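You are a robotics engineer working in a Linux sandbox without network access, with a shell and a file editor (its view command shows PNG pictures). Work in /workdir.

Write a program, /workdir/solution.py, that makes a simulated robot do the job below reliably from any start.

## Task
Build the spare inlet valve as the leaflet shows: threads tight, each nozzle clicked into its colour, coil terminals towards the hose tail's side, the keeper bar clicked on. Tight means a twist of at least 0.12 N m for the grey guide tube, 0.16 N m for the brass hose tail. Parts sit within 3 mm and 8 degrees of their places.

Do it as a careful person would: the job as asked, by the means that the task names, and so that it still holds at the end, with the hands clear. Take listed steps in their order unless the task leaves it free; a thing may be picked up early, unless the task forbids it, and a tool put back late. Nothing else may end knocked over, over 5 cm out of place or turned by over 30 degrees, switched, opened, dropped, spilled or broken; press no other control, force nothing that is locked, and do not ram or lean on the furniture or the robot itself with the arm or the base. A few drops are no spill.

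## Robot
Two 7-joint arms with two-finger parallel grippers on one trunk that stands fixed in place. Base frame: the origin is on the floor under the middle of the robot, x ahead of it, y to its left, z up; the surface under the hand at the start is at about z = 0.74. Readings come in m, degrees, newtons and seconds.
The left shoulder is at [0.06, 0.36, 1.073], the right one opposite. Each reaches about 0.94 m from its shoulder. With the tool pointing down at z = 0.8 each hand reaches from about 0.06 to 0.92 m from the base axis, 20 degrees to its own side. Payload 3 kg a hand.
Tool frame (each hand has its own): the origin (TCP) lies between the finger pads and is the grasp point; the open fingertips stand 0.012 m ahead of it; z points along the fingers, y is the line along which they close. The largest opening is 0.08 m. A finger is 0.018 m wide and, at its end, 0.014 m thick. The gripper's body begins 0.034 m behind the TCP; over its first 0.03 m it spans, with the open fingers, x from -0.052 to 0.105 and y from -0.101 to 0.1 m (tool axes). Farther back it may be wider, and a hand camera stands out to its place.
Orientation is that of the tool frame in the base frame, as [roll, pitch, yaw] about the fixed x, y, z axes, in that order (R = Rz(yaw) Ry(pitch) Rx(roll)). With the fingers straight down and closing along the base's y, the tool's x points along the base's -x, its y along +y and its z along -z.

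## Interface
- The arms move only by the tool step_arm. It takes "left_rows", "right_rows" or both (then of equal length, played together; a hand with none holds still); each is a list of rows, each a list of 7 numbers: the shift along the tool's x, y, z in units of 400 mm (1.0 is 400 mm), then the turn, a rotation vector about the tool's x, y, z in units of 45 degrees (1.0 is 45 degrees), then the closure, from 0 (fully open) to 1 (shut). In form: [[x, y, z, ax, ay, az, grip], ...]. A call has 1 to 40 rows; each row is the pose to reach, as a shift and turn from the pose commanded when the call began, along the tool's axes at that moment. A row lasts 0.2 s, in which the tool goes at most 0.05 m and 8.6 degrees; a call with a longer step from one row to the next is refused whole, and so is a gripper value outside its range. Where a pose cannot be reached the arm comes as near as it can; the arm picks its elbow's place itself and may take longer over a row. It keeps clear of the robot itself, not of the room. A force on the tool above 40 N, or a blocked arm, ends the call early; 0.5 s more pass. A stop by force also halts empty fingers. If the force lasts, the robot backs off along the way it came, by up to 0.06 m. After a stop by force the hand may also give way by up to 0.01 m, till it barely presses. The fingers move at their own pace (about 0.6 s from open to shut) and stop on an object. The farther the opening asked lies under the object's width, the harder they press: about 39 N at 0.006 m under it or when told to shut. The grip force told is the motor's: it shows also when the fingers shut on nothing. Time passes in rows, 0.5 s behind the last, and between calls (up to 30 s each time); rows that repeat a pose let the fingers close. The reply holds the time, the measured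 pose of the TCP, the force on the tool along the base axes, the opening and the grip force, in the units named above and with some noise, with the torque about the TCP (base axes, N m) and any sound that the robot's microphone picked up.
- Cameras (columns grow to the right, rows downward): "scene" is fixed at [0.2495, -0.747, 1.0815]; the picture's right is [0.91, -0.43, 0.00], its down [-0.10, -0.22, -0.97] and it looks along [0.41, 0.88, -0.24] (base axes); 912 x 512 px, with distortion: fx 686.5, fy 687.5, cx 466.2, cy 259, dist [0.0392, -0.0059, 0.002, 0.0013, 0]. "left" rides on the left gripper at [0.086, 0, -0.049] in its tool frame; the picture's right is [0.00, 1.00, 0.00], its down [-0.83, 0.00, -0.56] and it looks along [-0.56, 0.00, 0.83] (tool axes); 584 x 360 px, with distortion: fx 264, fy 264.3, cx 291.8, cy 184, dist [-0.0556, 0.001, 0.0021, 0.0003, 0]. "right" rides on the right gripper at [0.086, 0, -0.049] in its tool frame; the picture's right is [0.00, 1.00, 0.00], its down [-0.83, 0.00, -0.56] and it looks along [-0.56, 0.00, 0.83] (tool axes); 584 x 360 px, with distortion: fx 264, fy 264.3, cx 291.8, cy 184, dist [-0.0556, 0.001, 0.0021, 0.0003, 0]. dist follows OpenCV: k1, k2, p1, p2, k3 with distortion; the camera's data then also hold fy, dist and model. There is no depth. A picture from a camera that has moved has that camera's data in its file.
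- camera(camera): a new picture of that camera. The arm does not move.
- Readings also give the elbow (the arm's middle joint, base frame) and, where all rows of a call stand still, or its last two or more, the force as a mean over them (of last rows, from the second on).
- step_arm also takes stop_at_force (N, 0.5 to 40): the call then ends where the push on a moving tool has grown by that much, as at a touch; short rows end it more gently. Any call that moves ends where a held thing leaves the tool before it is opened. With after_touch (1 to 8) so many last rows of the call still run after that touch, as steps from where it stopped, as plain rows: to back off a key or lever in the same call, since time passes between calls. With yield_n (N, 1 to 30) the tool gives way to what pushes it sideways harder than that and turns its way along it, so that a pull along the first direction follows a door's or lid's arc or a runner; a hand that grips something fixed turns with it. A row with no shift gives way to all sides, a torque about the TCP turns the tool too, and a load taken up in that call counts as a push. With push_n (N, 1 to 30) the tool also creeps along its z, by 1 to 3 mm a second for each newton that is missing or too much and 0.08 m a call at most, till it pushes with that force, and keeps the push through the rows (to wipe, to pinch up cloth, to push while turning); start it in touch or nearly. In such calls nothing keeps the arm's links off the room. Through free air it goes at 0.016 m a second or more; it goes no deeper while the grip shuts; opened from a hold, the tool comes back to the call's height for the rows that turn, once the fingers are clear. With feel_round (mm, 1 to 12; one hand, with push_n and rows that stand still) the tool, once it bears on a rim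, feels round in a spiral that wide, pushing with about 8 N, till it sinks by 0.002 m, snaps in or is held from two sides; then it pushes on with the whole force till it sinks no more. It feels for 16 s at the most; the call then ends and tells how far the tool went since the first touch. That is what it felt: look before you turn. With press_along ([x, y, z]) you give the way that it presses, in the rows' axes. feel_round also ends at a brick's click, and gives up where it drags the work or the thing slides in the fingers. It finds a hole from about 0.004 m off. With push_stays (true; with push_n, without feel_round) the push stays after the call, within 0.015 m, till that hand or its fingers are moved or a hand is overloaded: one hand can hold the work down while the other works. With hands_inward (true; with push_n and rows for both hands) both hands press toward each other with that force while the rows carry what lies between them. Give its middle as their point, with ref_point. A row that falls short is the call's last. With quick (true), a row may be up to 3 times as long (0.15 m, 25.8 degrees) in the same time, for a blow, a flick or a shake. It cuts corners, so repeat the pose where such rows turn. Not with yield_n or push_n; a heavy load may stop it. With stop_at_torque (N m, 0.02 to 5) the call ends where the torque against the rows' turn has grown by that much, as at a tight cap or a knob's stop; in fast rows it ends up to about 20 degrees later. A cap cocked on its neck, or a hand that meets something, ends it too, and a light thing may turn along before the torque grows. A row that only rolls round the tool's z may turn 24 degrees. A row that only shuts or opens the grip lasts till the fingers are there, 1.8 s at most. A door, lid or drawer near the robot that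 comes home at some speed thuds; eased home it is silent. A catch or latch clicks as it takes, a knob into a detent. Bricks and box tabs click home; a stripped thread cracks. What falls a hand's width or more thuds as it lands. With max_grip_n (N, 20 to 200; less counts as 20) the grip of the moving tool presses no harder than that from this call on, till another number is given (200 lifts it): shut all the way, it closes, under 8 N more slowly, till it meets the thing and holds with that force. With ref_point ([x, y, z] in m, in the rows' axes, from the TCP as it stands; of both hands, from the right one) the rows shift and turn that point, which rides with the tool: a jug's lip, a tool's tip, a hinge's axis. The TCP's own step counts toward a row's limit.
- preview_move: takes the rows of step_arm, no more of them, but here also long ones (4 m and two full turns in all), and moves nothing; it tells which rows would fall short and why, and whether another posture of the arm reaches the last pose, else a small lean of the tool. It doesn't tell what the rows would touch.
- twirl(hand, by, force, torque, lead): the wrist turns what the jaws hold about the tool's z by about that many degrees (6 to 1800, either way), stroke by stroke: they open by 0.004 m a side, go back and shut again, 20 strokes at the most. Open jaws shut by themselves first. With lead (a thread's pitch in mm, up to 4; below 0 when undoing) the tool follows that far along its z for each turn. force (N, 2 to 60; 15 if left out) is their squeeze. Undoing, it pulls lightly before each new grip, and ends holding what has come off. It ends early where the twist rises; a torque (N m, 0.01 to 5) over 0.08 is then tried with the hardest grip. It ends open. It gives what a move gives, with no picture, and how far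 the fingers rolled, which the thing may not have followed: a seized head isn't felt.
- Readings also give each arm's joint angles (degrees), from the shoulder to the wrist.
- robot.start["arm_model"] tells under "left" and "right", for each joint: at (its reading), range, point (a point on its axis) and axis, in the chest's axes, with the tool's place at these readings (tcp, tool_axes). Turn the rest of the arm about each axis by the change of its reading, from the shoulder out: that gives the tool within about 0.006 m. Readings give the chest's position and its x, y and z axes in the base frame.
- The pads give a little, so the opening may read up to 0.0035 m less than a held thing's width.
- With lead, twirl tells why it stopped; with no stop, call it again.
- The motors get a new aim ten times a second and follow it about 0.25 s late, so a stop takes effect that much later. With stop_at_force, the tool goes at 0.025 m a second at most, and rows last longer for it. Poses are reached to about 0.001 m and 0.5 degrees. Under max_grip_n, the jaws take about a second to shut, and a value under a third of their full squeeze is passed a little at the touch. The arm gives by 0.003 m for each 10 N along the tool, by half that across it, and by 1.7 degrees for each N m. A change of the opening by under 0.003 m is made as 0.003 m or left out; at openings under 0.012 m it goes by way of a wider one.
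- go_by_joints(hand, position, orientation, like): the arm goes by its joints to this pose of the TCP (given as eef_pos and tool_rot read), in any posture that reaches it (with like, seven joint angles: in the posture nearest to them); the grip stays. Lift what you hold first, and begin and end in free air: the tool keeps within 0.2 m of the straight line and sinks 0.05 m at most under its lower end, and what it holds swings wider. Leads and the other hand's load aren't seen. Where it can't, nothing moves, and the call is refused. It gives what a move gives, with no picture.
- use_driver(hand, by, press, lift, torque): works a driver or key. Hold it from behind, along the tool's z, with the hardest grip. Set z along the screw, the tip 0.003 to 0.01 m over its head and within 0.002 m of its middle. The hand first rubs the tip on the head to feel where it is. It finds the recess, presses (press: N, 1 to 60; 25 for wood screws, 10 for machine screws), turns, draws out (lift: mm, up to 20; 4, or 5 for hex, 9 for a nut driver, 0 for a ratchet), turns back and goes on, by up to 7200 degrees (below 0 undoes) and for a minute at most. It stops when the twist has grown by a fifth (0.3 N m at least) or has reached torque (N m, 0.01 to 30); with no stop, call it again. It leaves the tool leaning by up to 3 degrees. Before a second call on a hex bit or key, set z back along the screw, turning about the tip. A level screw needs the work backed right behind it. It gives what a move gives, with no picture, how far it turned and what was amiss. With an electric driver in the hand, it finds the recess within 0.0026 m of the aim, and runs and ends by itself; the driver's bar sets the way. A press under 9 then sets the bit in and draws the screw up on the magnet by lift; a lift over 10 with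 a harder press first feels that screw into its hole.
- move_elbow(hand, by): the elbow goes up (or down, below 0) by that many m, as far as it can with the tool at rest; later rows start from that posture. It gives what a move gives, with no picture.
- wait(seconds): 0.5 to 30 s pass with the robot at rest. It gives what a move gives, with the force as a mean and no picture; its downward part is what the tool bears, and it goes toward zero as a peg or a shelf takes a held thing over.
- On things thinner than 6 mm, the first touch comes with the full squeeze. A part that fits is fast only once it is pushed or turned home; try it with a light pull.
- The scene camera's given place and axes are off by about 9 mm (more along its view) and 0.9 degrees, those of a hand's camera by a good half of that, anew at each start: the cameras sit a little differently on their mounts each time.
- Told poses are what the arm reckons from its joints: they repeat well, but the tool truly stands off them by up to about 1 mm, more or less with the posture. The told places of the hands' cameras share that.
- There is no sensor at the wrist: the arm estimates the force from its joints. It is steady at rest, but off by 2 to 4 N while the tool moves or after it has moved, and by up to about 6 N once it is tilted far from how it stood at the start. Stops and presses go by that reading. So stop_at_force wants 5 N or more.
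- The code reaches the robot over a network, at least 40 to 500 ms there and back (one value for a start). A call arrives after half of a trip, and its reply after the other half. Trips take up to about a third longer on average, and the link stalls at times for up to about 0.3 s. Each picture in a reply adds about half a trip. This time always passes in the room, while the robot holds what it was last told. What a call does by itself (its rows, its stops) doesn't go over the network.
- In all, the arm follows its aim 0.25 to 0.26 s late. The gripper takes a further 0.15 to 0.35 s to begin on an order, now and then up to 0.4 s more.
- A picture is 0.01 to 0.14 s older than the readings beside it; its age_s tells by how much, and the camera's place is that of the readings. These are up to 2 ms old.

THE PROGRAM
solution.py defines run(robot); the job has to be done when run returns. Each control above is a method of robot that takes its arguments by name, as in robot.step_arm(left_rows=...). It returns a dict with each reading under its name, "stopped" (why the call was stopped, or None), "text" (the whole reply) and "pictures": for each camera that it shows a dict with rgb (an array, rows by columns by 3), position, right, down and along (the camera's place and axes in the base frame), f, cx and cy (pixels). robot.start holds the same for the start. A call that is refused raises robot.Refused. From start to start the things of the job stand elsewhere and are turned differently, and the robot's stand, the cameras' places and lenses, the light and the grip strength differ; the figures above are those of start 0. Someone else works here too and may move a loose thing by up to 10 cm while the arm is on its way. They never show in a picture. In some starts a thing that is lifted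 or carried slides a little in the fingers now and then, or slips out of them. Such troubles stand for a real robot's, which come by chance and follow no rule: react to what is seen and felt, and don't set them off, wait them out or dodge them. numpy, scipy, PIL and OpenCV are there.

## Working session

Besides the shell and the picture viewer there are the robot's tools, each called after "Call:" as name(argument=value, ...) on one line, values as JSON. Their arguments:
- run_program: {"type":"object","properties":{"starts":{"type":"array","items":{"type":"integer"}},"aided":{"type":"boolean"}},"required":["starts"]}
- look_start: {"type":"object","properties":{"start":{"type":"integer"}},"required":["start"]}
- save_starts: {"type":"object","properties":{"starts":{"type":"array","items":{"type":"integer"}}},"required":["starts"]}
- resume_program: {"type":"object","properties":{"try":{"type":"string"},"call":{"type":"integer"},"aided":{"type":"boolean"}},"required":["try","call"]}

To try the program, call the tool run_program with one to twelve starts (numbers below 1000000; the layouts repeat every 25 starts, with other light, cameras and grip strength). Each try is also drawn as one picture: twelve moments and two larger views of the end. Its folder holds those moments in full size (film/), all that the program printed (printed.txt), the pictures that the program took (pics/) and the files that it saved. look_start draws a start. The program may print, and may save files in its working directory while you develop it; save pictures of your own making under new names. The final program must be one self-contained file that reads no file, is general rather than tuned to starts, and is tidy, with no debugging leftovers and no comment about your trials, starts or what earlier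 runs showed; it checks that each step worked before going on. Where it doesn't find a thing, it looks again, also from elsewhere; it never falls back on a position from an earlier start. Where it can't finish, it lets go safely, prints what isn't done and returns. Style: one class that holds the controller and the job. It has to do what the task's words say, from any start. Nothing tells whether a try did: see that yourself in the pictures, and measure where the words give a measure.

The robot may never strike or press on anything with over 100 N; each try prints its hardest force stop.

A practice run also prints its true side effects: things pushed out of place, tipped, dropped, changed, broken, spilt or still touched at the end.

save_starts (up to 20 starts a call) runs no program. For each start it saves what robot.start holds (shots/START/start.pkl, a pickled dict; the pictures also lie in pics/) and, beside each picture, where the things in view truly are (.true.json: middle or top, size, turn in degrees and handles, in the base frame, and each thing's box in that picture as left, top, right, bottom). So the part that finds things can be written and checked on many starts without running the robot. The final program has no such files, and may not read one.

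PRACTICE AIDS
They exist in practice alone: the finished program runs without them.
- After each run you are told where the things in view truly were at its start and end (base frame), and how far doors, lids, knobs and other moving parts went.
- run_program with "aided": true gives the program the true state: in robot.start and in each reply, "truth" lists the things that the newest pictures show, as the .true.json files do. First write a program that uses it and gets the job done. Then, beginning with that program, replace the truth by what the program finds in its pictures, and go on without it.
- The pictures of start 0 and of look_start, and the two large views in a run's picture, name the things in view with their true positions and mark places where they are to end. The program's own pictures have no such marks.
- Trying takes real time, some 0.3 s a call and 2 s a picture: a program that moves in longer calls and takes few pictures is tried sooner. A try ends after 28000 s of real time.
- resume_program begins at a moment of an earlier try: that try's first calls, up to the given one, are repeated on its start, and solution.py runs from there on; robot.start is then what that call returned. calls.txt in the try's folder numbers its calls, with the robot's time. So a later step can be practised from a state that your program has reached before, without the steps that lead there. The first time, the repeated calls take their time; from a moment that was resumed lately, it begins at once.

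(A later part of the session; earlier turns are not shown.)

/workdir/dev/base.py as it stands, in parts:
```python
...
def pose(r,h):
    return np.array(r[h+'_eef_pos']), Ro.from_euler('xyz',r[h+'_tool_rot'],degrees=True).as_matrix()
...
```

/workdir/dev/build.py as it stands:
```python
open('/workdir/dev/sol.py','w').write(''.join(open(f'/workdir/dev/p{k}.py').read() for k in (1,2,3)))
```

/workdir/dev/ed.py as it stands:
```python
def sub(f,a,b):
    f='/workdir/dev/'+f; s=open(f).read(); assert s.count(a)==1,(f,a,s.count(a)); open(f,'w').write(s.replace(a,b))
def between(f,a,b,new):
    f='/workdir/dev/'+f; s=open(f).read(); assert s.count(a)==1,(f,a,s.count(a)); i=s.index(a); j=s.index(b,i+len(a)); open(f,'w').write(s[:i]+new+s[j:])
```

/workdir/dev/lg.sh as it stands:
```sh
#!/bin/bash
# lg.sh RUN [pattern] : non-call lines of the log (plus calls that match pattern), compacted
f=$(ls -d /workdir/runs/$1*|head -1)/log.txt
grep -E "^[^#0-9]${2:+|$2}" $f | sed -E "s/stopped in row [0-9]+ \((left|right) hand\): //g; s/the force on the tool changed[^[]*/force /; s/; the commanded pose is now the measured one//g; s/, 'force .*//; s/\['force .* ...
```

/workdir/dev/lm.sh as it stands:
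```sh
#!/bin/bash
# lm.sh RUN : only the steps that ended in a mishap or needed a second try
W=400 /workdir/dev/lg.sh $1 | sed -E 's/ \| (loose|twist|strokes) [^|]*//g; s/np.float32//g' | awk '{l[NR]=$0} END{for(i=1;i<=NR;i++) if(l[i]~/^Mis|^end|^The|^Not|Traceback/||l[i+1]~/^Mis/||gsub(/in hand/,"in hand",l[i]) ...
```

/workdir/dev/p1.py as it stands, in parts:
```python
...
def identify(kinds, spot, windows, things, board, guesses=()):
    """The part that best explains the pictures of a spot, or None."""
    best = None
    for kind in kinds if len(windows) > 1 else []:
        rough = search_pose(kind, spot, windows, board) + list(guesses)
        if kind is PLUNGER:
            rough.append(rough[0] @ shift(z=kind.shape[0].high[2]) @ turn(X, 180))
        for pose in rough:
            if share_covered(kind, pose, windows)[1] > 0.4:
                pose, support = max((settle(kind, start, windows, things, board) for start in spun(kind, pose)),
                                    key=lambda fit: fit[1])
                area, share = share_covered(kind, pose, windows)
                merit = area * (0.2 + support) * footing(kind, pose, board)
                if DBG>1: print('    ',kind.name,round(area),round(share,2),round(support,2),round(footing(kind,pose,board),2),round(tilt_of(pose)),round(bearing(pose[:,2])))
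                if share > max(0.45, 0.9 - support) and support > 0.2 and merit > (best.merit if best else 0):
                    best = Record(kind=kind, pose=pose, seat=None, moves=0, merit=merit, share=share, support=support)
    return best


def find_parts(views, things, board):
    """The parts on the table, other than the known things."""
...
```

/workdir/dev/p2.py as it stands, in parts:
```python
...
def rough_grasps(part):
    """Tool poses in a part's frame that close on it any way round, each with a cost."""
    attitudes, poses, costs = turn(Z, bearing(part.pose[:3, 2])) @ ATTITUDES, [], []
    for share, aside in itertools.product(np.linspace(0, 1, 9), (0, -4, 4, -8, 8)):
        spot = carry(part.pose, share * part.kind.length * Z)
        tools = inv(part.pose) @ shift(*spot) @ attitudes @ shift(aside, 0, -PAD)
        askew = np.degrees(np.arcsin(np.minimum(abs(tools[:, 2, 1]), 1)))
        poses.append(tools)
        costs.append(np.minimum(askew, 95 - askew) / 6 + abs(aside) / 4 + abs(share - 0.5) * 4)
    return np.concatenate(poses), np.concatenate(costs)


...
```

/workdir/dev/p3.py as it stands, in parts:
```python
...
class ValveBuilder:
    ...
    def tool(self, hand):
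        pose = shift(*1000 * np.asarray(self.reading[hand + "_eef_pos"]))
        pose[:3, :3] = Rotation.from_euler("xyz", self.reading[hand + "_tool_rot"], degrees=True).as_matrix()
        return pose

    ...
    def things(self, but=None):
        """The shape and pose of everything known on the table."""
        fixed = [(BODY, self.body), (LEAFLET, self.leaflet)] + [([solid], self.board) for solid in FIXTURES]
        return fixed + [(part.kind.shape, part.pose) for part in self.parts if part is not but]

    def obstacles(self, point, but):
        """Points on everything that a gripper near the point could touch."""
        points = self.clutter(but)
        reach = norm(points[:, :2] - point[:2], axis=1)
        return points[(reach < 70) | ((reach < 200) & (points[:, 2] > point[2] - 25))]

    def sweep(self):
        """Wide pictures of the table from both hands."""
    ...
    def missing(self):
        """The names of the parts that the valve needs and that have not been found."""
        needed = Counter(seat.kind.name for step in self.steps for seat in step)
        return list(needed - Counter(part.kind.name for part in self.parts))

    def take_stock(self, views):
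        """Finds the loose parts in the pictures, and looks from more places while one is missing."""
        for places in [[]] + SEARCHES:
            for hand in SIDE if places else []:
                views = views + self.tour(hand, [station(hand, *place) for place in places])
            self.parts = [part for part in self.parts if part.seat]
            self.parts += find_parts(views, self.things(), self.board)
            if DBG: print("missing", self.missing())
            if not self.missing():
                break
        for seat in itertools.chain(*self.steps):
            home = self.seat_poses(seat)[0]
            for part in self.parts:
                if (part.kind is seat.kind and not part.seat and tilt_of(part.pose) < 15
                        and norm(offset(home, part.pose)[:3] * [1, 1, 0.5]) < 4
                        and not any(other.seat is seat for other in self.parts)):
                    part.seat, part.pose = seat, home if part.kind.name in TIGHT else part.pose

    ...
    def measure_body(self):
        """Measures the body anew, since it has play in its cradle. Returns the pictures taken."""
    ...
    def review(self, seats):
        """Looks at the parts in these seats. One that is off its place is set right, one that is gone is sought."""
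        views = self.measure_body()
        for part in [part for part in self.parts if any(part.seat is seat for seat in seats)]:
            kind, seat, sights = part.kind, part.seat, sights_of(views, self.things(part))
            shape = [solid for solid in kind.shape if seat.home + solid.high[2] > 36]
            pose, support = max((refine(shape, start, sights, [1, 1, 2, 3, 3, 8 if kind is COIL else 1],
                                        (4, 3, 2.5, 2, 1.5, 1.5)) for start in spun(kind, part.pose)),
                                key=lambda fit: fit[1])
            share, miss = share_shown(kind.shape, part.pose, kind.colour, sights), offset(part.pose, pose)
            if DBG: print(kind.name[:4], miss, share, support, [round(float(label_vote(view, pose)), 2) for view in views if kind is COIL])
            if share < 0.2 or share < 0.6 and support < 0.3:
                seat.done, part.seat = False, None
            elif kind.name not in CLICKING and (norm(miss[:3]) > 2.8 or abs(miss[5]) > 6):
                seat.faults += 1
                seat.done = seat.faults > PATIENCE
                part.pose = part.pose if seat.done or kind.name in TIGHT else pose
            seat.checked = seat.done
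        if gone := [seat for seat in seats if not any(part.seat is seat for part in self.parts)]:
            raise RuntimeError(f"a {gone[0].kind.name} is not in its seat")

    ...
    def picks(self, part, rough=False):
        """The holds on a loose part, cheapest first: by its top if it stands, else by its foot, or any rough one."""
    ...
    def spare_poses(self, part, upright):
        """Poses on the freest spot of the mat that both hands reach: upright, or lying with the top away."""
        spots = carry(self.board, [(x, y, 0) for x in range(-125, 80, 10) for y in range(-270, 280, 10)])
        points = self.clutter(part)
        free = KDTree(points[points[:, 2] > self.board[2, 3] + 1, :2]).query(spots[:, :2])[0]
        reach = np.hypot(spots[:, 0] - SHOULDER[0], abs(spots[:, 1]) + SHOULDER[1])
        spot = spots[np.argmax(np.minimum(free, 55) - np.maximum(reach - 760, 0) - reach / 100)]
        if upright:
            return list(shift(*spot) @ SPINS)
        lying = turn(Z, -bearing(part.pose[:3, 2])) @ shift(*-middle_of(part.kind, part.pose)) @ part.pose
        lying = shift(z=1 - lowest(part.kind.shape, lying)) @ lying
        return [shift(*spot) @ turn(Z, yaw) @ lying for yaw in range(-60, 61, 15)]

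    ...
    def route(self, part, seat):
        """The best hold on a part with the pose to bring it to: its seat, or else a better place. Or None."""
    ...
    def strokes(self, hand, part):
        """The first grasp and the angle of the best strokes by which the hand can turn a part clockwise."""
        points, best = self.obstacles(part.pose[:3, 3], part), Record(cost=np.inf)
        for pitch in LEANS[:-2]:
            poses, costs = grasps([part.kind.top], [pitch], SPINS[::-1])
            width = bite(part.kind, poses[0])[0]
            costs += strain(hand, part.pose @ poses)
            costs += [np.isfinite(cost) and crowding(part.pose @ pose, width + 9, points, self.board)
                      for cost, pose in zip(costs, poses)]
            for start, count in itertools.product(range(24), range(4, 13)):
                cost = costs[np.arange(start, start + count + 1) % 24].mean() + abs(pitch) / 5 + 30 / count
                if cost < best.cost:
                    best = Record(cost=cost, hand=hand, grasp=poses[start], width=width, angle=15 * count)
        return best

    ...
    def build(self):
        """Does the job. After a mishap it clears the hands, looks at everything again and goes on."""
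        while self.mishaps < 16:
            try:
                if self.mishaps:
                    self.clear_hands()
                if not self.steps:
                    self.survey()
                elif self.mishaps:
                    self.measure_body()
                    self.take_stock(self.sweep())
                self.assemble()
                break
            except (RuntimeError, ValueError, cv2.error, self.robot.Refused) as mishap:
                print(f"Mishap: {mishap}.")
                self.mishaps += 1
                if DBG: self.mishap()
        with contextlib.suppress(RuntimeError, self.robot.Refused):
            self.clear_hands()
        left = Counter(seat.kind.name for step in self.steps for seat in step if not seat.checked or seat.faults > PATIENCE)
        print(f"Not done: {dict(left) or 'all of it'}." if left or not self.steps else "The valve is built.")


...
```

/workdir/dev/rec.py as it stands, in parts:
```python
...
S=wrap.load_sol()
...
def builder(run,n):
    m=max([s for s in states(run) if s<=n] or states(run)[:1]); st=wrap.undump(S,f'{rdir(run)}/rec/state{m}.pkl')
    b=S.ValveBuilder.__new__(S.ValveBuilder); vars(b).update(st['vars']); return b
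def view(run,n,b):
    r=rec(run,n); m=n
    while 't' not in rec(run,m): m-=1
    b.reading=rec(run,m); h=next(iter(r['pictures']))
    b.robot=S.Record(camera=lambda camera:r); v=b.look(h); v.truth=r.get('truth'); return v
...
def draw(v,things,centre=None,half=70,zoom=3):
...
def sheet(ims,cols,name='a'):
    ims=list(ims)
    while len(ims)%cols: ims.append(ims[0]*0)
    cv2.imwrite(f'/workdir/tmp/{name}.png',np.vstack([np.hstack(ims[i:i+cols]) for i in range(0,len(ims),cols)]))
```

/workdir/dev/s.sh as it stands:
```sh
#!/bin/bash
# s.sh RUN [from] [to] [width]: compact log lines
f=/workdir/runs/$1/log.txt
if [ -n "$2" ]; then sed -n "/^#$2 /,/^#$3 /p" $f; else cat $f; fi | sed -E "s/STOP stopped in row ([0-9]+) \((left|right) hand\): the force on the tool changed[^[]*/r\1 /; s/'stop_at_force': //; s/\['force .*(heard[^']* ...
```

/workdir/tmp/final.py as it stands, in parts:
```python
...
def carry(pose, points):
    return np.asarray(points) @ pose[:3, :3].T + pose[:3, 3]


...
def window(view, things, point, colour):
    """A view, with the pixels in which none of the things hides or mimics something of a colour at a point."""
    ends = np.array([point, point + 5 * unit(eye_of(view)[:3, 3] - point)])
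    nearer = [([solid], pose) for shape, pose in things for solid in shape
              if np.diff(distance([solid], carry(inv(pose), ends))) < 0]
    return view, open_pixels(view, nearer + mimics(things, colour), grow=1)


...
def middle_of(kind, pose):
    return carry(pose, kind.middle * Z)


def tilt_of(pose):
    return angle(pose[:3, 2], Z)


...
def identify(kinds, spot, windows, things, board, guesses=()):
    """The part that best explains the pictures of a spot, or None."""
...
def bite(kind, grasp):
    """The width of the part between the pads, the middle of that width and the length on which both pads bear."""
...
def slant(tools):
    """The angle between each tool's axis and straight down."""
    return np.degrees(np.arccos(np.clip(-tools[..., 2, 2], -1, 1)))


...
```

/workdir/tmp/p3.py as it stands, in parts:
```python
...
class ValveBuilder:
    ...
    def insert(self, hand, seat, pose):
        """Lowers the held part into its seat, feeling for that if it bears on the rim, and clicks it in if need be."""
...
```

Call:
run_program(starts=[58,56,37,15,16,17])

```text
start 58: the program ran to its end; ended at 1628 s after 644 calls; force stops 0; side effects: none; picture: runs/024_start58/film.png
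truly, at the start (base frame, m): diaphragm plunger middle [0.468, 0.03, 0.747], turned -102.0 degrees; blue solenoid coil middle [0.467, -0.145, 0.754], turned 95.0 degrees; diaphragm plunger middle [0.761, 0.122, 0.764], turned 173.0 degrees; blue solenoid coil middle [0.6, -0.055, 0.766], turned -90.0 degrees; diaphragm plunger middle [0.758, 0.183, 0.764], turned 71.0 degrees; blue solenoid coil middle [0.762, -0.057, 0.766], turned -17.0 degrees; diaphragm plunger middle [0.517, 0.228, 0.764], turned 115.0 degrees; blue solenoid coil middle [0.757, 0.016, 0.766], turned 174.0 degrees; orange inlet strainer middle [0.645, 0.296, 0.765], turned 8.0 degrees; grey guide tube middle [0.5, 0.36, 0.764], turned 89.0 degrees; red flow nozzle middle [0.537, -0.22, 0.747], turned -80.0 degrees; grey guide tube middle [0.598, 0.345, 0.779], turned -90.0 degrees; yellow flow nozzle middle [0.558, -0.18, 0.758], turned 161.0 degrees; grey guide tube middle [0.628, 0.408, 0.758], turned -90.0 degrees; green flow nozzle middle [0.614, -0.23, 0.747], turned -167.0 degrees; grey guide tube middle [0.756, 0.443, 0.753], turned 124.0 degrees
truly, at the end (base frame, m): blue solenoid coil middle [0.664, 0.032, 0.805], turned -91.0 degrees; blue solenoid coil middle [0.664, 0.188, 0.805], turned -89.0 degrees; blue solenoid coil middle [0.664, 0.085, 0.805], turned -89.0 degrees; blue solenoid coil middle [0.664, 0.137, 0.805], turned -90.0 degrees; grey guide tube middle [0.658, 0.084, 0.803], turned -18.0 degrees; red flow nozzle middle [0.618, 0.188, 0.787], turned -16.0 degrees; grey guide tube middle [0.658, 0.188, 0.803], turned -90.0 degrees; yellow flow nozzle middle [0.618, 0.136, 0.787], turned 10.0 degrees; grey guide tube middle [0.658, 0.136, 0.803], turned 34.0 degrees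; green flow nozzle middle [0.618, 0.084, 0.786], turned 0.0 degrees; grey guide tube middle [0.658, 0.032, 0.803], turned 34.0 degrees; blue flow nozzle middle [0.617, 0.032, 0.787], turned 12.0 degrees; brass hose tail middle [0.71, 0.11, 0.794], turned -175.0 degrees; black keeper bar middle [0.658, 0.11, 0.825], turned -90.0 degrees; inlet valve body middle [0.666, 0.11, 0.769], turned -90.0 degrees
mishaps 1 done 19 real 2306 MB 218

start 56: the program ran to its end; ended at 1369 s after 565 calls; force stops 0; side effects: none; picture: runs/024_start56/film.png
truly, at the start (base frame, m): diaphragm plunger middle [0.546, 0.309, 0.764], turned 174.0 degrees; blue solenoid coil middle [0.546, -0.094, 0.766], turned 149.0 degrees; diaphragm plunger middle [0.711, 0.236, 0.764], turned 47.0 degrees; blue solenoid coil middle [0.661, -0.079, 0.766], turned 118.0 degrees; diaphragm plunger middle [0.643, 0.284, 0.764], turned -139.0 degrees; blue solenoid coil middle [0.753, -0.138, 0.766], turned -45.0 degrees; diaphragm plunger middle [0.546, 0.199, 0.764], turned -111.0 degrees; blue solenoid coil middle [0.828, -0.037, 0.76], turned -164.0 degrees; orange inlet strainer middle [0.589, 0.284, 0.765], turned -56.0 degrees; grey guide tube middle [0.544, 0.149, 0.757], turned 120.0 degrees; red flow nozzle middle [0.736, -0.293, 0.747], turned -122.0 degrees; grey guide tube middle [0.685, 0.354, 0.764], turned -92.0 degrees; yellow flow nozzle middle [0.573, -0.246, 0.758], turned 88.0 degrees; grey guide tube middle [0.708, 0.295, 0.779], turned -90.0 degrees; green flow nozzle middle [0.608, -0.237, 0.758], turned 32.0 degrees; grey guide tube middle [0.868, 0.311, 0.753], turned -98.0 degrees
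truly, at the end (base frame, m): blue solenoid coil middle [0.715, -0.018, 0.805], turned -90.0 degrees; blue solenoid coil middle [0.715, 0.138, 0.805], turned -89.0 degrees; blue solenoid coil middle [0.714, 0.086, 0.805], turned -91.0 degrees; blue solenoid coil middle [0.715, 0.034, 0.805], turned -90.0 degrees; grey guide tube middle [0.708, 0.034, 0.803], turned -30.0 degrees; red flow nozzle middle [0.668, 0.138, 0.786], turned -15.0 degrees; grey guide tube middle [0.708, 0.086, 0.803], turned 14.0 degrees; yellow flow nozzle middle [0.668, 0.086, 0.787], turned -17.0 degrees; grey guide tube middle [0.708, 0.138, 0.803], turned -148.0 degrees; green flow nozzle middle [0.668, 0.034, 0.787], turned 16.0 degrees; grey guide tube middle [0.708, -0.018, 0.803], turned 45.0 degrees; blue flow nozzle middle [0.668, -0.018, 0.786], turned 0.0 degrees; brass hose tail middle [0.76, 0.06, 0.794], turned -165.0 degrees; black keeper bar middle [0.708, 0.06, 0.825], turned -90.0 degrees
mishaps 0 done 19 real 1982 MB 219

start 37: the program ran to its end; ended at 1782 s after 712 calls; force stops 0; side effects: none; picture: runs/024_start37/film.png
truly, at the start (base frame, m): diaphragm plunger middle [0.533, 0.042, 0.754], turned -60.0 degrees; blue solenoid coil middle [0.617, -0.205, 0.766], turned 169.0 degrees; diaphragm plunger middle [0.743, 0.26, 0.764], turned -134.0 degrees; blue solenoid coil middle [0.703, -0.21, 0.766], turned -1.0 degrees; diaphragm plunger middle [0.845, 0.18, 0.747], turned -96.0 degrees; blue solenoid coil middle [0.761, -0.259, 0.766], turned 92.0 degrees; diaphragm plunger middle [0.733, 0.146, 0.764], turned 43.0 degrees; blue solenoid coil middle [0.788, -0.188, 0.766], turned -34.0 degrees; orange inlet strainer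 middle [0.7, 0.306, 0.749], turned 179.0 degrees; grey guide tube middle [0.544, 0.147, 0.758], turned -110.0 degrees; red flow nozzle middle [0.732, -0.357, 0.75], turned 47.0 degrees; grey guide tube middle [0.646, 0.27, 0.759], turned 70.0 degrees; yellow flow nozzle middle [0.629, -0.327, 0.758], turned -129.0 degrees; grey guide tube middle [0.708, 0.195, 0.779], turned -90.0 degrees; green flow nozzle middle [0.556, -0.31, 0.758], turned -44.0 degrees; grey guide tube middle [0.856, 0.228, 0.753], turned -16.0 degrees
truly, at the end (base frame, m): blue solenoid coil middle [0.716, -0.014, 0.805], turned -91.0 degrees; blue solenoid coil middle [0.715, -0.066, 0.805], turned -89.0 degrees; blue solenoid coil middle [0.715, -0.117, 0.805], turned -90.0 degrees; grey guide tube middle [0.709, -0.066, 0.803], turned 106.0 degrees; grey guide tube middle [0.709, -0.014, 0.803], turned 53.0 degrees; yellow flow nozzle middle [0.669, -0.014, 0.787], turned 14.0 degrees; grey guide tube middle [0.709, 0.038, 0.803], turned -91.0 degrees; green flow nozzle middle [0.669, -0.066, 0.787], turned 15.0 degrees; grey guide tube middle [0.709, -0.118, 0.803], turned -10.0 degrees; blue flow nozzle middle [0.669, -0.118, 0.787], turned -91.0 degrees; brass hose tail middle [0.761, -0.04, 0.794], turned -173.0 degrees; black keeper bar middle [0.709, -0.04, 0.825], turned -90.0 degrees
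mishaps 2 done 19 real 2491 MB 219

start 15: the program ran to its end; ended at 1713 s after 645 calls; force stops 0; side effects: none; picture: runs/024_start15/film.png
truly, at the start (base frame, m): diaphragm plunger middle [0.614, 0.089, 0.764], turned -152.0 degrees; blue solenoid coil middle [0.729, -0.237, 0.766], turned 13.0 degrees; diaphragm plunger middle [0.563, 0.034, 0.764], turned -110.0 degrees; blue solenoid coil middle [0.463, -0.323, 0.754], turned 93.0 degrees; diaphragm plunger middle [0.647, -0.259, 0.764], turned -100.0 degrees; blue solenoid coil middle [0.708, -0.31, 0.766], turned -77.0 degrees; diaphragm plunger middle [0.788, 0.028, 0.747], turned -131.0 degrees; blue solenoid coil middle [0.49, -0.07, 0.766], turned 44.0 degrees; orange inlet strainer middle [0.75, -0.032, 0.765], turned 51.0 degrees; grey guide tube middle [0.721, 0.12, 0.764], turned 84.0 degrees; red flow nozzle middle [0.629, -0.422, 0.747], turned 82.0 degrees; grey guide tube middle [0.598, 0.145, 0.779], turned -90.0 degrees; yellow flow nozzle middle [0.759, -0.371, 0.758], turned 132.0 degrees; grey guide tube middle [0.612, 0.205, 0.764], turned 135.0 degrees; green flow nozzle middle [0.725, -0.411, 0.747], turned -12.0 degrees; grey guide tube middle [0.741, 0.16, 0.764], turned -76.0 degrees
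truly, at the end (base frame, m): blue solenoid coil middle [0.664, -0.012, 0.805], turned -90.0 degrees; blue solenoid coil middle [0.665, -0.168, 0.805], turned -89.0 degrees; blue solenoid coil middle [0.664, -0.064, 0.805], turned -89.0 degrees; blue solenoid coil middle [0.665, -0.116, 0.805], turned -90.0 degrees; grey guide tube middle [0.658, -0.168, 0.803], turned 38.0 degrees; red flow nozzle middle [0.618, -0.012, 0.786], turned -3.0 degrees; grey guide tube middle [0.658, -0.012, 0.803], turned -45.0 degrees; yellow flow nozzle middle [0.618, -0.064, 0.786], turned 2.0 degrees; grey guide tube middle [0.658, -0.116, 0.803], turned -30.0 degrees; green flow nozzle middle [0.618, -0.116, 0.787], turned 14.0 degrees; grey guide tube middle [0.658, -0.064, 0.803], turned 18.0 degrees; blue flow nozzle middle [0.618, -0.168, 0.787], turned -14.0 degrees; brass hose tail middle [0.71, -0.09, 0.794], turned -7.0 degrees; black keeper bar middle [0.658, -0.09, 0.825], turned -90.0 degrees
mishaps 0 done 19 real 2422 MB 218

start 16: the program ran to its end; ended at 144 s after 52 calls; force stops 0; side effects: none; picture: runs/024_start16/film.png
truly, at the start (base frame, m): diaphragm plunger middle [0.568, 0.042, 0.747], turned -111.0 degrees; blue solenoid coil middle [0.676, -0.093, 0.766], turned 82.0 degrees; diaphragm plunger middle [0.605, -0.017, 0.764], turned 163.0 degrees; blue solenoid coil middle [0.851, -0.096, 0.766], turned 18.0 degrees; diaphragm plunger middle [0.645, 0.197, 0.764], turned -65.0 degrees; blue solenoid coil middle [0.75, -0.079, 0.766], turned 9.0 degrees; diaphragm plunger middle [0.646, 0.303, 0.764], turned 35.0 degrees; blue solenoid coil middle [0.837, -0.191, 0.766], turned 95.0 degrees; orange inlet strainer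 middle [0.822, 0.212, 0.765], turned 150.0 degrees; grey guide tube middle [0.596, 0.264, 0.757], turned -119.0 degrees; red flow nozzle middle [0.71, -0.258, 0.747], turned -67.0 degrees; grey guide tube middle [0.698, 0.295, 0.779], turned -90.0 degrees; yellow flow nozzle middle [0.645, -0.268, 0.747], turned 117.0 degrees; grey guide tube middle [0.758, 0.295, 0.779], turned -90.0 degrees; green flow nozzle middle [0.841, -0.265, 0.747], turned -74.0 degrees; grey guide tube middle [0.85, 0.34, 0.764], turned 63.0 degrees
truly, at the end (base frame, m): diaphragm plunger middle [0.568, 0.042, 0.747], turned -111.0 degrees; blue solenoid coil middle [0.676, -0.093, 0.766], turned 82.0 degrees; diaphragm plunger middle [0.605, -0.017, 0.764], turned 163.0 degrees; blue solenoid coil middle [0.851, -0.096, 0.766], turned 18.0 degrees; diaphragm plunger middle [0.645, 0.197, 0.764], turned -65.0 degrees; blue solenoid coil middle [0.75, -0.079, 0.766], turned 9.0 degrees; diaphragm plunger middle [0.646, 0.303, 0.764], turned 35.0 degrees; blue solenoid coil middle [0.837, -0.191, 0.766], turned 95.0 degrees; grey guide tube middle [0.596, 0.264, 0.757], turned -119.0 degrees; red flow nozzle middle [0.71, -0.258, 0.747], turned -67.0 degrees; grey guide tube middle [0.698, 0.295, 0.779], turned -90.0 degrees; yellow flow nozzle middle [0.645, -0.268, 0.747], turned 117.0 degrees; grey guide tube middle [0.758, 0.295, 0.779], turned -90.0 degrees; green flow nozzle middle [0.841, -0.265, 0.747], turned -74.0 degrees; grey guide tube middle [0.85, 0.34, 0.764], turned 63.0 degrees; blue flow nozzle middle [0.742, -0.237, 0.758], turned 174.0 degrees
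pose[:3, 3]) / 200)
  File "/workdir/runs/024_start16/sol.py", line 1631, in <lambda>
    key=lambda run: run.cost + norm(self.aim[run.hand][:3, 3] - part.pose[:3, 3]) / 200)
                                             ^^^^^^^^
AttributeError: 'types.SimpleNamespace' object has no attribute 'hand'

mishaps 0 done 1 real 245 MB 219

start 17: the program ran to its end; ended at 1332 s after 569 calls; force stops 0; side effects: none; picture: runs/024_start17/film.png
truly, at the start (base frame, m): diaphragm plunger middle [0.735, 0.244, 0.764], turned 43.0 degrees; blue solenoid coil middle [0.532, -0.115, 0.763], turned -58.0 degrees; diaphragm plunger middle [0.678, -0.077, 0.764], turned 167.0 degrees; blue solenoid coil middle [0.534, 0.079, 0.763], turned -51.0 degrees; diaphragm plunger middle [0.811, 0.186, 0.764], turned -179.0 degrees; blue solenoid coil middle [0.701, -0.129, 0.766], turned 94.0 degrees; diaphragm plunger middle [0.665, 0.399, 0.747], turned -180.0 degrees; blue solenoid coil middle [0.612, -0.087, 0.766], turned 143.0 degrees; orange inlet strainer middle [0.512, 0.233, 0.749], turned 84.0 degrees; grey guide tube middle [0.588, 0.295, 0.779], turned -90.0 degrees; red flow nozzle middle [0.76, -0.231, 0.758], turned -119.0 degrees; grey guide tube middle [0.648, 0.295, 0.779], turned -90.0 degrees; yellow flow nozzle middle [0.604, -0.275, 0.747], turned -167.0 degrees; grey guide tube middle [0.708, 0.295, 0.779], turned -90.0 degrees; green flow nozzle middle [0.79, -0.274, 0.747], turned 16.0 degrees; grey guide tube middle [0.829, 0.336, 0.758], turned 48.0 degrees
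truly, at the end (base frame, m): blue solenoid coil middle [0.715, 0.034, 0.805], turned -89.0 degrees; blue solenoid coil middle [0.715, -0.018, 0.805], turned -91.0 degrees; blue solenoid coil middle [0.715, 0.139, 0.805], turned -90.0 degrees; blue solenoid coil middle [0.715, 0.086, 0.805], turned -92.0 degrees; grey guide tube middle [0.708, 0.139, 0.803], turned -90.0 degrees; red flow nozzle middle [0.668, 0.139, 0.786], turned -27.0 degrees; grey guide tube middle [0.708, 0.087, 0.803], turned -120.0 degrees; yellow flow nozzle middle [0.668, 0.087, 0.787], turned 2.0 degrees; grey guide tube middle [0.708, 0.035, 0.803], turned -120.0 degrees; green flow nozzle middle [0.668, 0.035, 0.786], turned 15.0 degrees; grey guide tube middle [0.708, -0.017, 0.803], turned -164.0 degrees; blue flow nozzle middle [0.668, -0.017, 0.786], turned 16.0 degrees; brass hose tail middle [0.76, 0.061, 0.794], turned -163.0 degrees; black keeper bar middle [0.708, 0.061, 0.825], turned -90.0 degrees
mishaps 0 done 19 real 1981 MB 220
```

```bash
cd /workdir
grep -v '^#' runs/024_start16/log.txt | grep -v 'None$' | tail -22 | cut -c1-170; for s in 58 37; do echo == $s; C=400 dev/lm.sh 024_start$s; done
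```

```text
    else: b.build()
          ~~~~~~~^^
  File "/workdir/runs/024_start16/sol.py", line 1789, in build
    self.assemble()
    ~~~~~~~~~~~~~^^
  File "/workdir/runs/024_start16/sol.py", line 1772, in assemble
    self.advance(seats)
    ~~~~~~~~~~~~^^^^^^^
  File "/workdir/dev/wrap.py", line 63, in advance
    return adv(*a,**k)
  File "/workdir/runs/024_start16/sol.py", line 1717, in advance
    self.screw(part)
    ~~~~~~~~~~^^^^^^
  File "/workdir/runs/024_start16/sol.py", line 1630, in screw
    run = min((self.strokes(hand, part) for hand in SIDE),
              key=lambda run: run.cost + norm(self.aim[run.hand][:3, 3] - part.pose[:3, 3]) / 200)
  File "/workdir/runs/024_start16/sol.py", line 1631, in <lambda>
    key=lambda run: run.cost + norm(self.aim[run.hand][:3, 3] - part.pose[:3, 3]) / 200)
                                             ^^^^^^^^
AttributeError: 'types.SimpleNamespace' object has no attribute 'hand'

end 52 144.3 245.2
== 58
=== room state26 | inspect 0.9 0.4 [-0.0 -0.4 0.3 -1.9 0.0 0.2] 1 | route guide tube [499.1 333.3 771.6] 104.8 18.6 left rough 
Mishap: the guide tube is not where it was. | MISHAP at 43 
The valve is built.
end 644 1627.4 2306.14
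== 37
= red nozzle state435
Mishap: the blue nozzle is not where it was. | MISHAP at 441 
= red nozzle state497 | inspect 0.9 0.4 [-0.7 3.2 22.6 -123.5 118.3 -28.6] 1 | route red nozzle [732.9 -357.6 761.0] 178.3 15.7 right rough 
Mishap: the red nozzle slipped in the right hand. | MISHAP at 508 
The valve is built.
end 712 1781.6 2491.06
```

```bash
cd /workdir; python - <<'EOF'
import sys; sys.path.insert(0,'dev')
from ed import *
sub('p3.py','points, best = self.obstacles(part.pose[:3, 3], part), Record(cost=np.inf)','points, best = self.obstacles(part.pose[:3, 3], part), Record(cost=np.inf, hand=hand)')
EOF
dev/s.sh 024_start58 27 50 130 | grep -v '^[0-9]' | head -40; echo; dev/s.sh 024_start37 497 512 130 | grep -v '^[0-9]'; W=250 dev/lg.sh 024_start37 | grep -i 'nozzle state' | cut -c1-330
```

```text
#27 t84 follow L[31] 499.3,348.5,830.7 F-1,-0,-0 w79.9/0
#28 look cam left
#29 t90 follow L[25] 506.9,360.6,808.4 F-0,-2,1 w79.9/0
#30 look cam left
inspect 0.94 0.45 [-0.09 -0.43  0.35 -1.93  0.07  0.25] 1
route guide tube [499.12 333.37 771.67] 104.87 18.6 left rough  
#31 t98 follow L[17] 497.1,315.8,810.1 F0,-2,2 w45.9/0
#32 t99 follow L[2] 498.0,321.4,799.2 F1,-2,2 w45.9/0
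#33 t101 reach_for><genexpr>>feel L[7] 499.9,332.2,773.8 F-0,-2,0 w45.9/0 {8}
#34 t103 grip L[1] 499.7,332.2,773.7 F0,-2,1 w34.6/35
#35 t112 follow L[40] 672.0,-18.9,801.4 F0,-1,0 w34.6/35
#36 t114 follow L[7] 675.2,-73.3,786.6 F1,-1,-0 w34.6/35
#37 t117 feel L[9] 675.1,-73.4,773.5 F-0,-2,0 w34.6/34 {6} r9 
#38 t118 grip L[1] 675.2,-73.4,773.4 F-0,-1,0 w42.4/0
#39 t124 follow L[22] 479.1,469.7,960.3 F1,-2,0 w42.4/0
#40 t127 follow L[9] 459.3,360.6,849.6 F-0,-1,0 w58.6/0
#41 look cam left
#42 t131 follow L[16] 455.2,369.5,831.5 F0,-0,1 w58.6/0
#43 look cam left
Mishap: the guide tube is not where it was.
MISHAP at 43 
#44 t134 feel L[7] 449.7,381.0,863.7 F1,-0,-2 w58.6/0 {20}
#45 t138 follow L[19] 479.6,470.2,960.5 F-1,-2,-1 w58.6/0
#46 t143 follow L[15] 632.2,109.3,879.9 F-0,-0,-1 w79.4/0
#47 look cam left
#48 t146 follow L[14] 612.2,89.6,880.2 F1,-1,-0 w79.4/0
#49 look cam left
#50 t150 follow L[12] 631.9,89.7,880.3 F-1,-0,-1 w79.4/0

#497 t1233 grip L[1] 668.7,-117.5,796.6 F0,-0,0 w20.7/0
=== advance red nozzle state497 real 1797 cpu 149
#498 t1242 follow L[24] 478.4,469.1,959.7 F-0,0,-0 w20.7/0
#499 t1244 park L[0] 480.0,470.1,959.4 F-0,1,-0 w20.7/0 
#500 t1248 follow R[14] 731.2,-356.9,811.5 F-0,-1,-2 w38.0/0
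#501 look cam right
#502 t1252 follow R[17] 727.8,-349.0,804.4 F0,-1,-2 w38.0/0
#503 look cam right
inspect 0.95 0.48 [  -0.79    3.26   22.63 -123.53  118.34  -28.69] 1
route red nozzle [ 732.94 -357.67  761.09] 178.37 15.77 right rough  
#504 t1259 follow R[11] 732.6,-365.4,792.7 F-0,-1,-1 w24.8/0
#505 t1260 follow R[2] 732.6,-365.5,781.5 F0,-1,-2 w24.8/0
#506 t1262 reach_for><genexpr>>feel R[8] 732.9,-365.8,753.2 F-0,-1,-2 w24.8/0 {8}
#507 t1263 grip R[1] 733.0,-365.9,753.2 F-0,-1,-2 w12.6/38
#508 t1272 follow R[40] 617.3,-10.9,790.6 F0,-1,-1 w0.0/30 STOP stopped in row 39 (right hand): the held thing left the tool; the 
Mishap: the red nozzle slipped in the right hand.
MISHAP at 508 
#509 t1273 grip R[1] 617.4,-10.9,790.4 F-0,0,-2 w8.0/0
#510 t1275 feel R[8] 617.1,-11.4,825.6 F1,-0,-2 w8.0/0 {20}
#511 t1280 follow R[19] 479.3,-469.7,960.5 F0,-1,-2 w8.0/0
#512 t1286 follow R[19] 684.1,-39.9,879.7 F-1,-1,-1 w79.6/0
= red nozzle state401 | inspect 0.9 0.5 [-0.1 0.3 -0.6 -0.2 1.0 0.4] 1 | route green nozzle [611.2 107.1 758.8] 91.8 1.3 right handover seat | handover [768.0 19.5 822.9] [0.8 0.6 1.0 0.1 -3.0 -0.9] 0.9 0.45 | foot [-1.1] | click True -1.21
= red nozzle state435
= red nozzle state461 | inspect 0.9 0.5 [0.1 -0.5 0 -0.1 -0.0 -1.0] 1 | route blue nozzle [735.6 -467.9 747.9] 92.4 4.0 right handover seat | handover [767.7 19.9 823.5] [2.6 0.4 0.1 0.1 -2.6 -0.6] 0.9 0.33 | foot [-1.4] | click True -2.01
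= red nozzle state497 | inspect 0.9 0.4 [-0.7 3.2 22.6 -123.5 118.3 -28.6] 1 | route red nozzle [732.9 -357.6 761.0] 178.3 15.7 right rough 
= red nozzle state529 | inspect 0.9 0.5 [0.6 0.3 -0.1 -0.0 -0.3 -2.0] 1 | route red nozzle [606.8 -39.3 759.1] 92.8 15.8 right rough 
= red nozzle state540 | inspect 0.9 0.5 [-0.2 1.1 -1.0 -0.1 -0.4 -7.6] 1 | route red nozzle [574.2 102.6 759.0] 92.6 1.1 right handover seat | handover [767.6 19.6 823.9] [0.7 0.8 0.7 0.3 -3.0 -0.4] 0.9 0.41 | foot [2.6 -2.7] | click True -0.82
= yellow nozzle state573 | inspect 0.9 0.4 [0.4 -0.0 -0.1 -0.3 -0.3 -1.0] 1 | route yellow nozzle [621.3 -320.9 758.4] 90.6 24.8 right rough 
= yellow nozzle state585 | inspect 0.9 0.6 [4.2 -9.4 -0.6 1.3 -3.7 -50.7] 1 | route yellow nozzle [581.1 110.9 758.7] 91.7 1.8 left handover seat | handover [608.0 140.0 808.9] [0.6 1.3 0.1 1.3 0.4 -0.0] 0.9 0.47 | foot [0.1] | click True -0.22
```

```bash
cd /workdir; grep -v '^#' runs/024_start58/log.txt | grep -v 'None$' | head -30 | grep -i tube; cd dev; cat > t_x.py <<'EOF'
from rec import *
np.set_printoptions(precision=1,suppress=True,linewidth=200)
run='024_start37'; b=builder(run,497)
p=[p for p in b.parts if p.kind.name=='red nozzle'][0]; seat=[s for s in b.steps[4] if s.kind is p.kind][0]
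vs=[view(run,c,b) for c in (501,503)]; mid=S.middle_of(p.kind,p.pose); th=b.things(p); print(p.pose[:3,3],S.tilt_of(p.pose))
f=S.identify([p.kind],mid,[S.window(v,th,mid,p.kind.colour) for v in vs],th,b.board,[p.pose]); p.pose=f.pose
b.aim['right']=b.tool('right')
for h in b.picks(p,True)[:8]: T=p.pose@h.grasp; print(round(h.cost,2),h.hand,T[:3,3]-p.pose[:3,3],S.slant(T).round(),h.width,S.bite(p.kind,h.grasp),S.carry(S.inv(h.grasp),[0,0,12]))
r=b.route(p,seat); print(r.cost,r.hold.cost,(p.pose@r.hold.grasp)[:3,3],r.pose[:3,3])
sheet([draw(v,[(p.kind.shape,p.pose)],mid,half=45,zoom=4) for v in vs],2)
EOF
python t_x.py 2>&1 | sed 's/np.float..//g'
```

```text
64 6.62 [600. 350. 767.] ('guide tube', '0.93 0.52')
64 5.82 [500. 344. 764.] ('guide tube', '0.92 0.50')
64 5.37 [630. 420. 764.] ('guide tube', '0.88 0.35')
64 4.77 [770. 436. 762.] ('guide tube', '0.93 0.49')
64 0.69 [433. 352. 762.] ('guide tube', '0.73 0.22')
route guide tube [499.12 333.37 771.67] 104.87 18.6 left rough  
Mishap: the guide tube is not where it was.
[ 733.7 -360.9  738.5] 21.600752275982607
2.79 right [-0.2 -8.  -7.8] 0.0 14.495059083289446 ((14.495059083289444), (0.0), (7.3698131315222035)) [-8.  -0.1  4.2]
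3.56 right [-0.2 -8.  -8.2] 0.0 14.495059083289444 ((14.495059083289444), (4.440892098500626e-16), (9.10714606314601)) [-8.  -0.1  3.8]
3.59 right [-0.2 -7.6 -6.7] 8.0 14.393906719091564 ((14.393906719091564), (4.440892098500626e-16), (7.829267843549)) [-8.3 -0.   4.2]
4.28 right [-0.2 -8.5 -7. ] 8.0 14.495059083289444 ((14.444482901190502), (-0.02528809104946994), (7.598181063781227)) [-7.7 -0.1  6.1]
4.7 right [-0.2 -8.2 -6.4] 8.0 14.444482901190502 ((14.444482901190502), (0.0), (6.112500328619419)) [-7.4 -0.   6.7]
5.26 right [-0.2 -8.2 -3.9] 8.0 14.343330536992621 ((14.343330536992621), (0.0), (5.430951945692806)) [-7.   0.   9.1]
6.78 right [-1.6 -7.9 -7.8] 0.0 14.412654103948439 ((14.412654103948439), (0.0), (7.381374341338182)) [-8.  -0.1  4.2]
7.31 right [-1.6 -7.9 -5.3] 0.0 14.362846287699645 ((14.362846287699645), (0.0), (5.6714703423050805)) [-8.  -0.   6.7]
15.768276620332985 2.7852609103682853 [ 732.7 -365.7  753.3] [582.8 109.6 772.3]
```

```bash
cd /workdir/dev; python - <<'EOF'
from ed import *
sub('p1.py','''                if share > max(0.45, 0.9 - support) and support > 0.2 and merit > (best.merit if best else 0):
                    best = Record(kind=kind, pose=pose, seat=None, moves=0, merit=merit, share=share, support=support)''',
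'''                if share > max(0.45, 1 - support) and support > 0.2 and merit > (best.merit if best else 0):
                    best = Record(kind=kind, pose=pose, seat=None, moves=0, merit=merit, share=share, support=support)''')
sub('p2.py','(0, -4, 4, -8, 8)):','(0, -4, 4, -7, 7)):')
sub('p2.py','+ abs(aside) / 4 + abs(share - 0.5) * 4)','+ (aside / 3.5) ** 2 + abs(share - 0.5) * 4)')
sub('p3.py','''        spot = spots[np.argmax(np.minimum(free, 55) - np.maximum(reach - 760, 0) - reach / 100)]
''','''        way = norm(spots - part.pose[:3, 3], axis=1)
        spot = spots[np.argmax(np.minimum(free, 32 + part.kind.size) - np.maximum(reach - 760, 0) - (reach + way) / 80)]
''')
sub('p3.py','''        """The names of the parts that the valve needs and that have not been found."""
        needed = Counter(seat.kind.name for step in self.steps for seat in step)
        return list(needed - Counter(part.kind.name for part in self.parts))
''','''        """The names of the parts that the valve needs and that have not been found."""
        needed = Counter(seat.kind.name for step in self.steps for seat in step)
        return needed - Counter(part.kind.name for part in self.parts)
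''')
sub('p3.py','''            self.parts += find_parts(views, self.things(), self.board)
''','''            found = find_parts(views, self.things(), self.board)
            for part in sorted(found, key=lambda part: part.share + part.support, reverse=True):
                if part.kind.name in self.missing() or part.share + part.support > 1.25:
                    self.parts.append(part)
''')
sub('p3.py','''                    self.measure_body()
                    self.take_stock(self.sweep())
''','''                    self.take_stock(self.measure_body() + self.sweep())
''')
sub('p3.py','except (RuntimeError, ValueError, cv2.error, self.robot.Refused) as mishap:','except Exception as mishap:')
EOF
grep -ho "heard[^']*" ../runs/02[04]_*/log.txt | sort | uniq -c; grep -h "^twist" ../runs/024_start{56,17}/log.txt | cut -c1-60 | head -30
```

```text
     43 heard: snap
twist 1260 [0.01 0.34 0.23]
twist 1080 [0.14 0.32 0.27]
twist 1080 [0.21 0.35 0.21]
twist 1080 [0.21 0.02 0.37]
twist 1080 [0.15 0.19 0.14]
twist 1260 [0.32 0.63 0.52]
twist 1080 [0.18 0.27 0.22]
twist 1080 [0.32 0.27 0.4 ]
twist 1080 [0.34 0.27 0.35]
twist 1080 [0.14 0.16 0.21]
```

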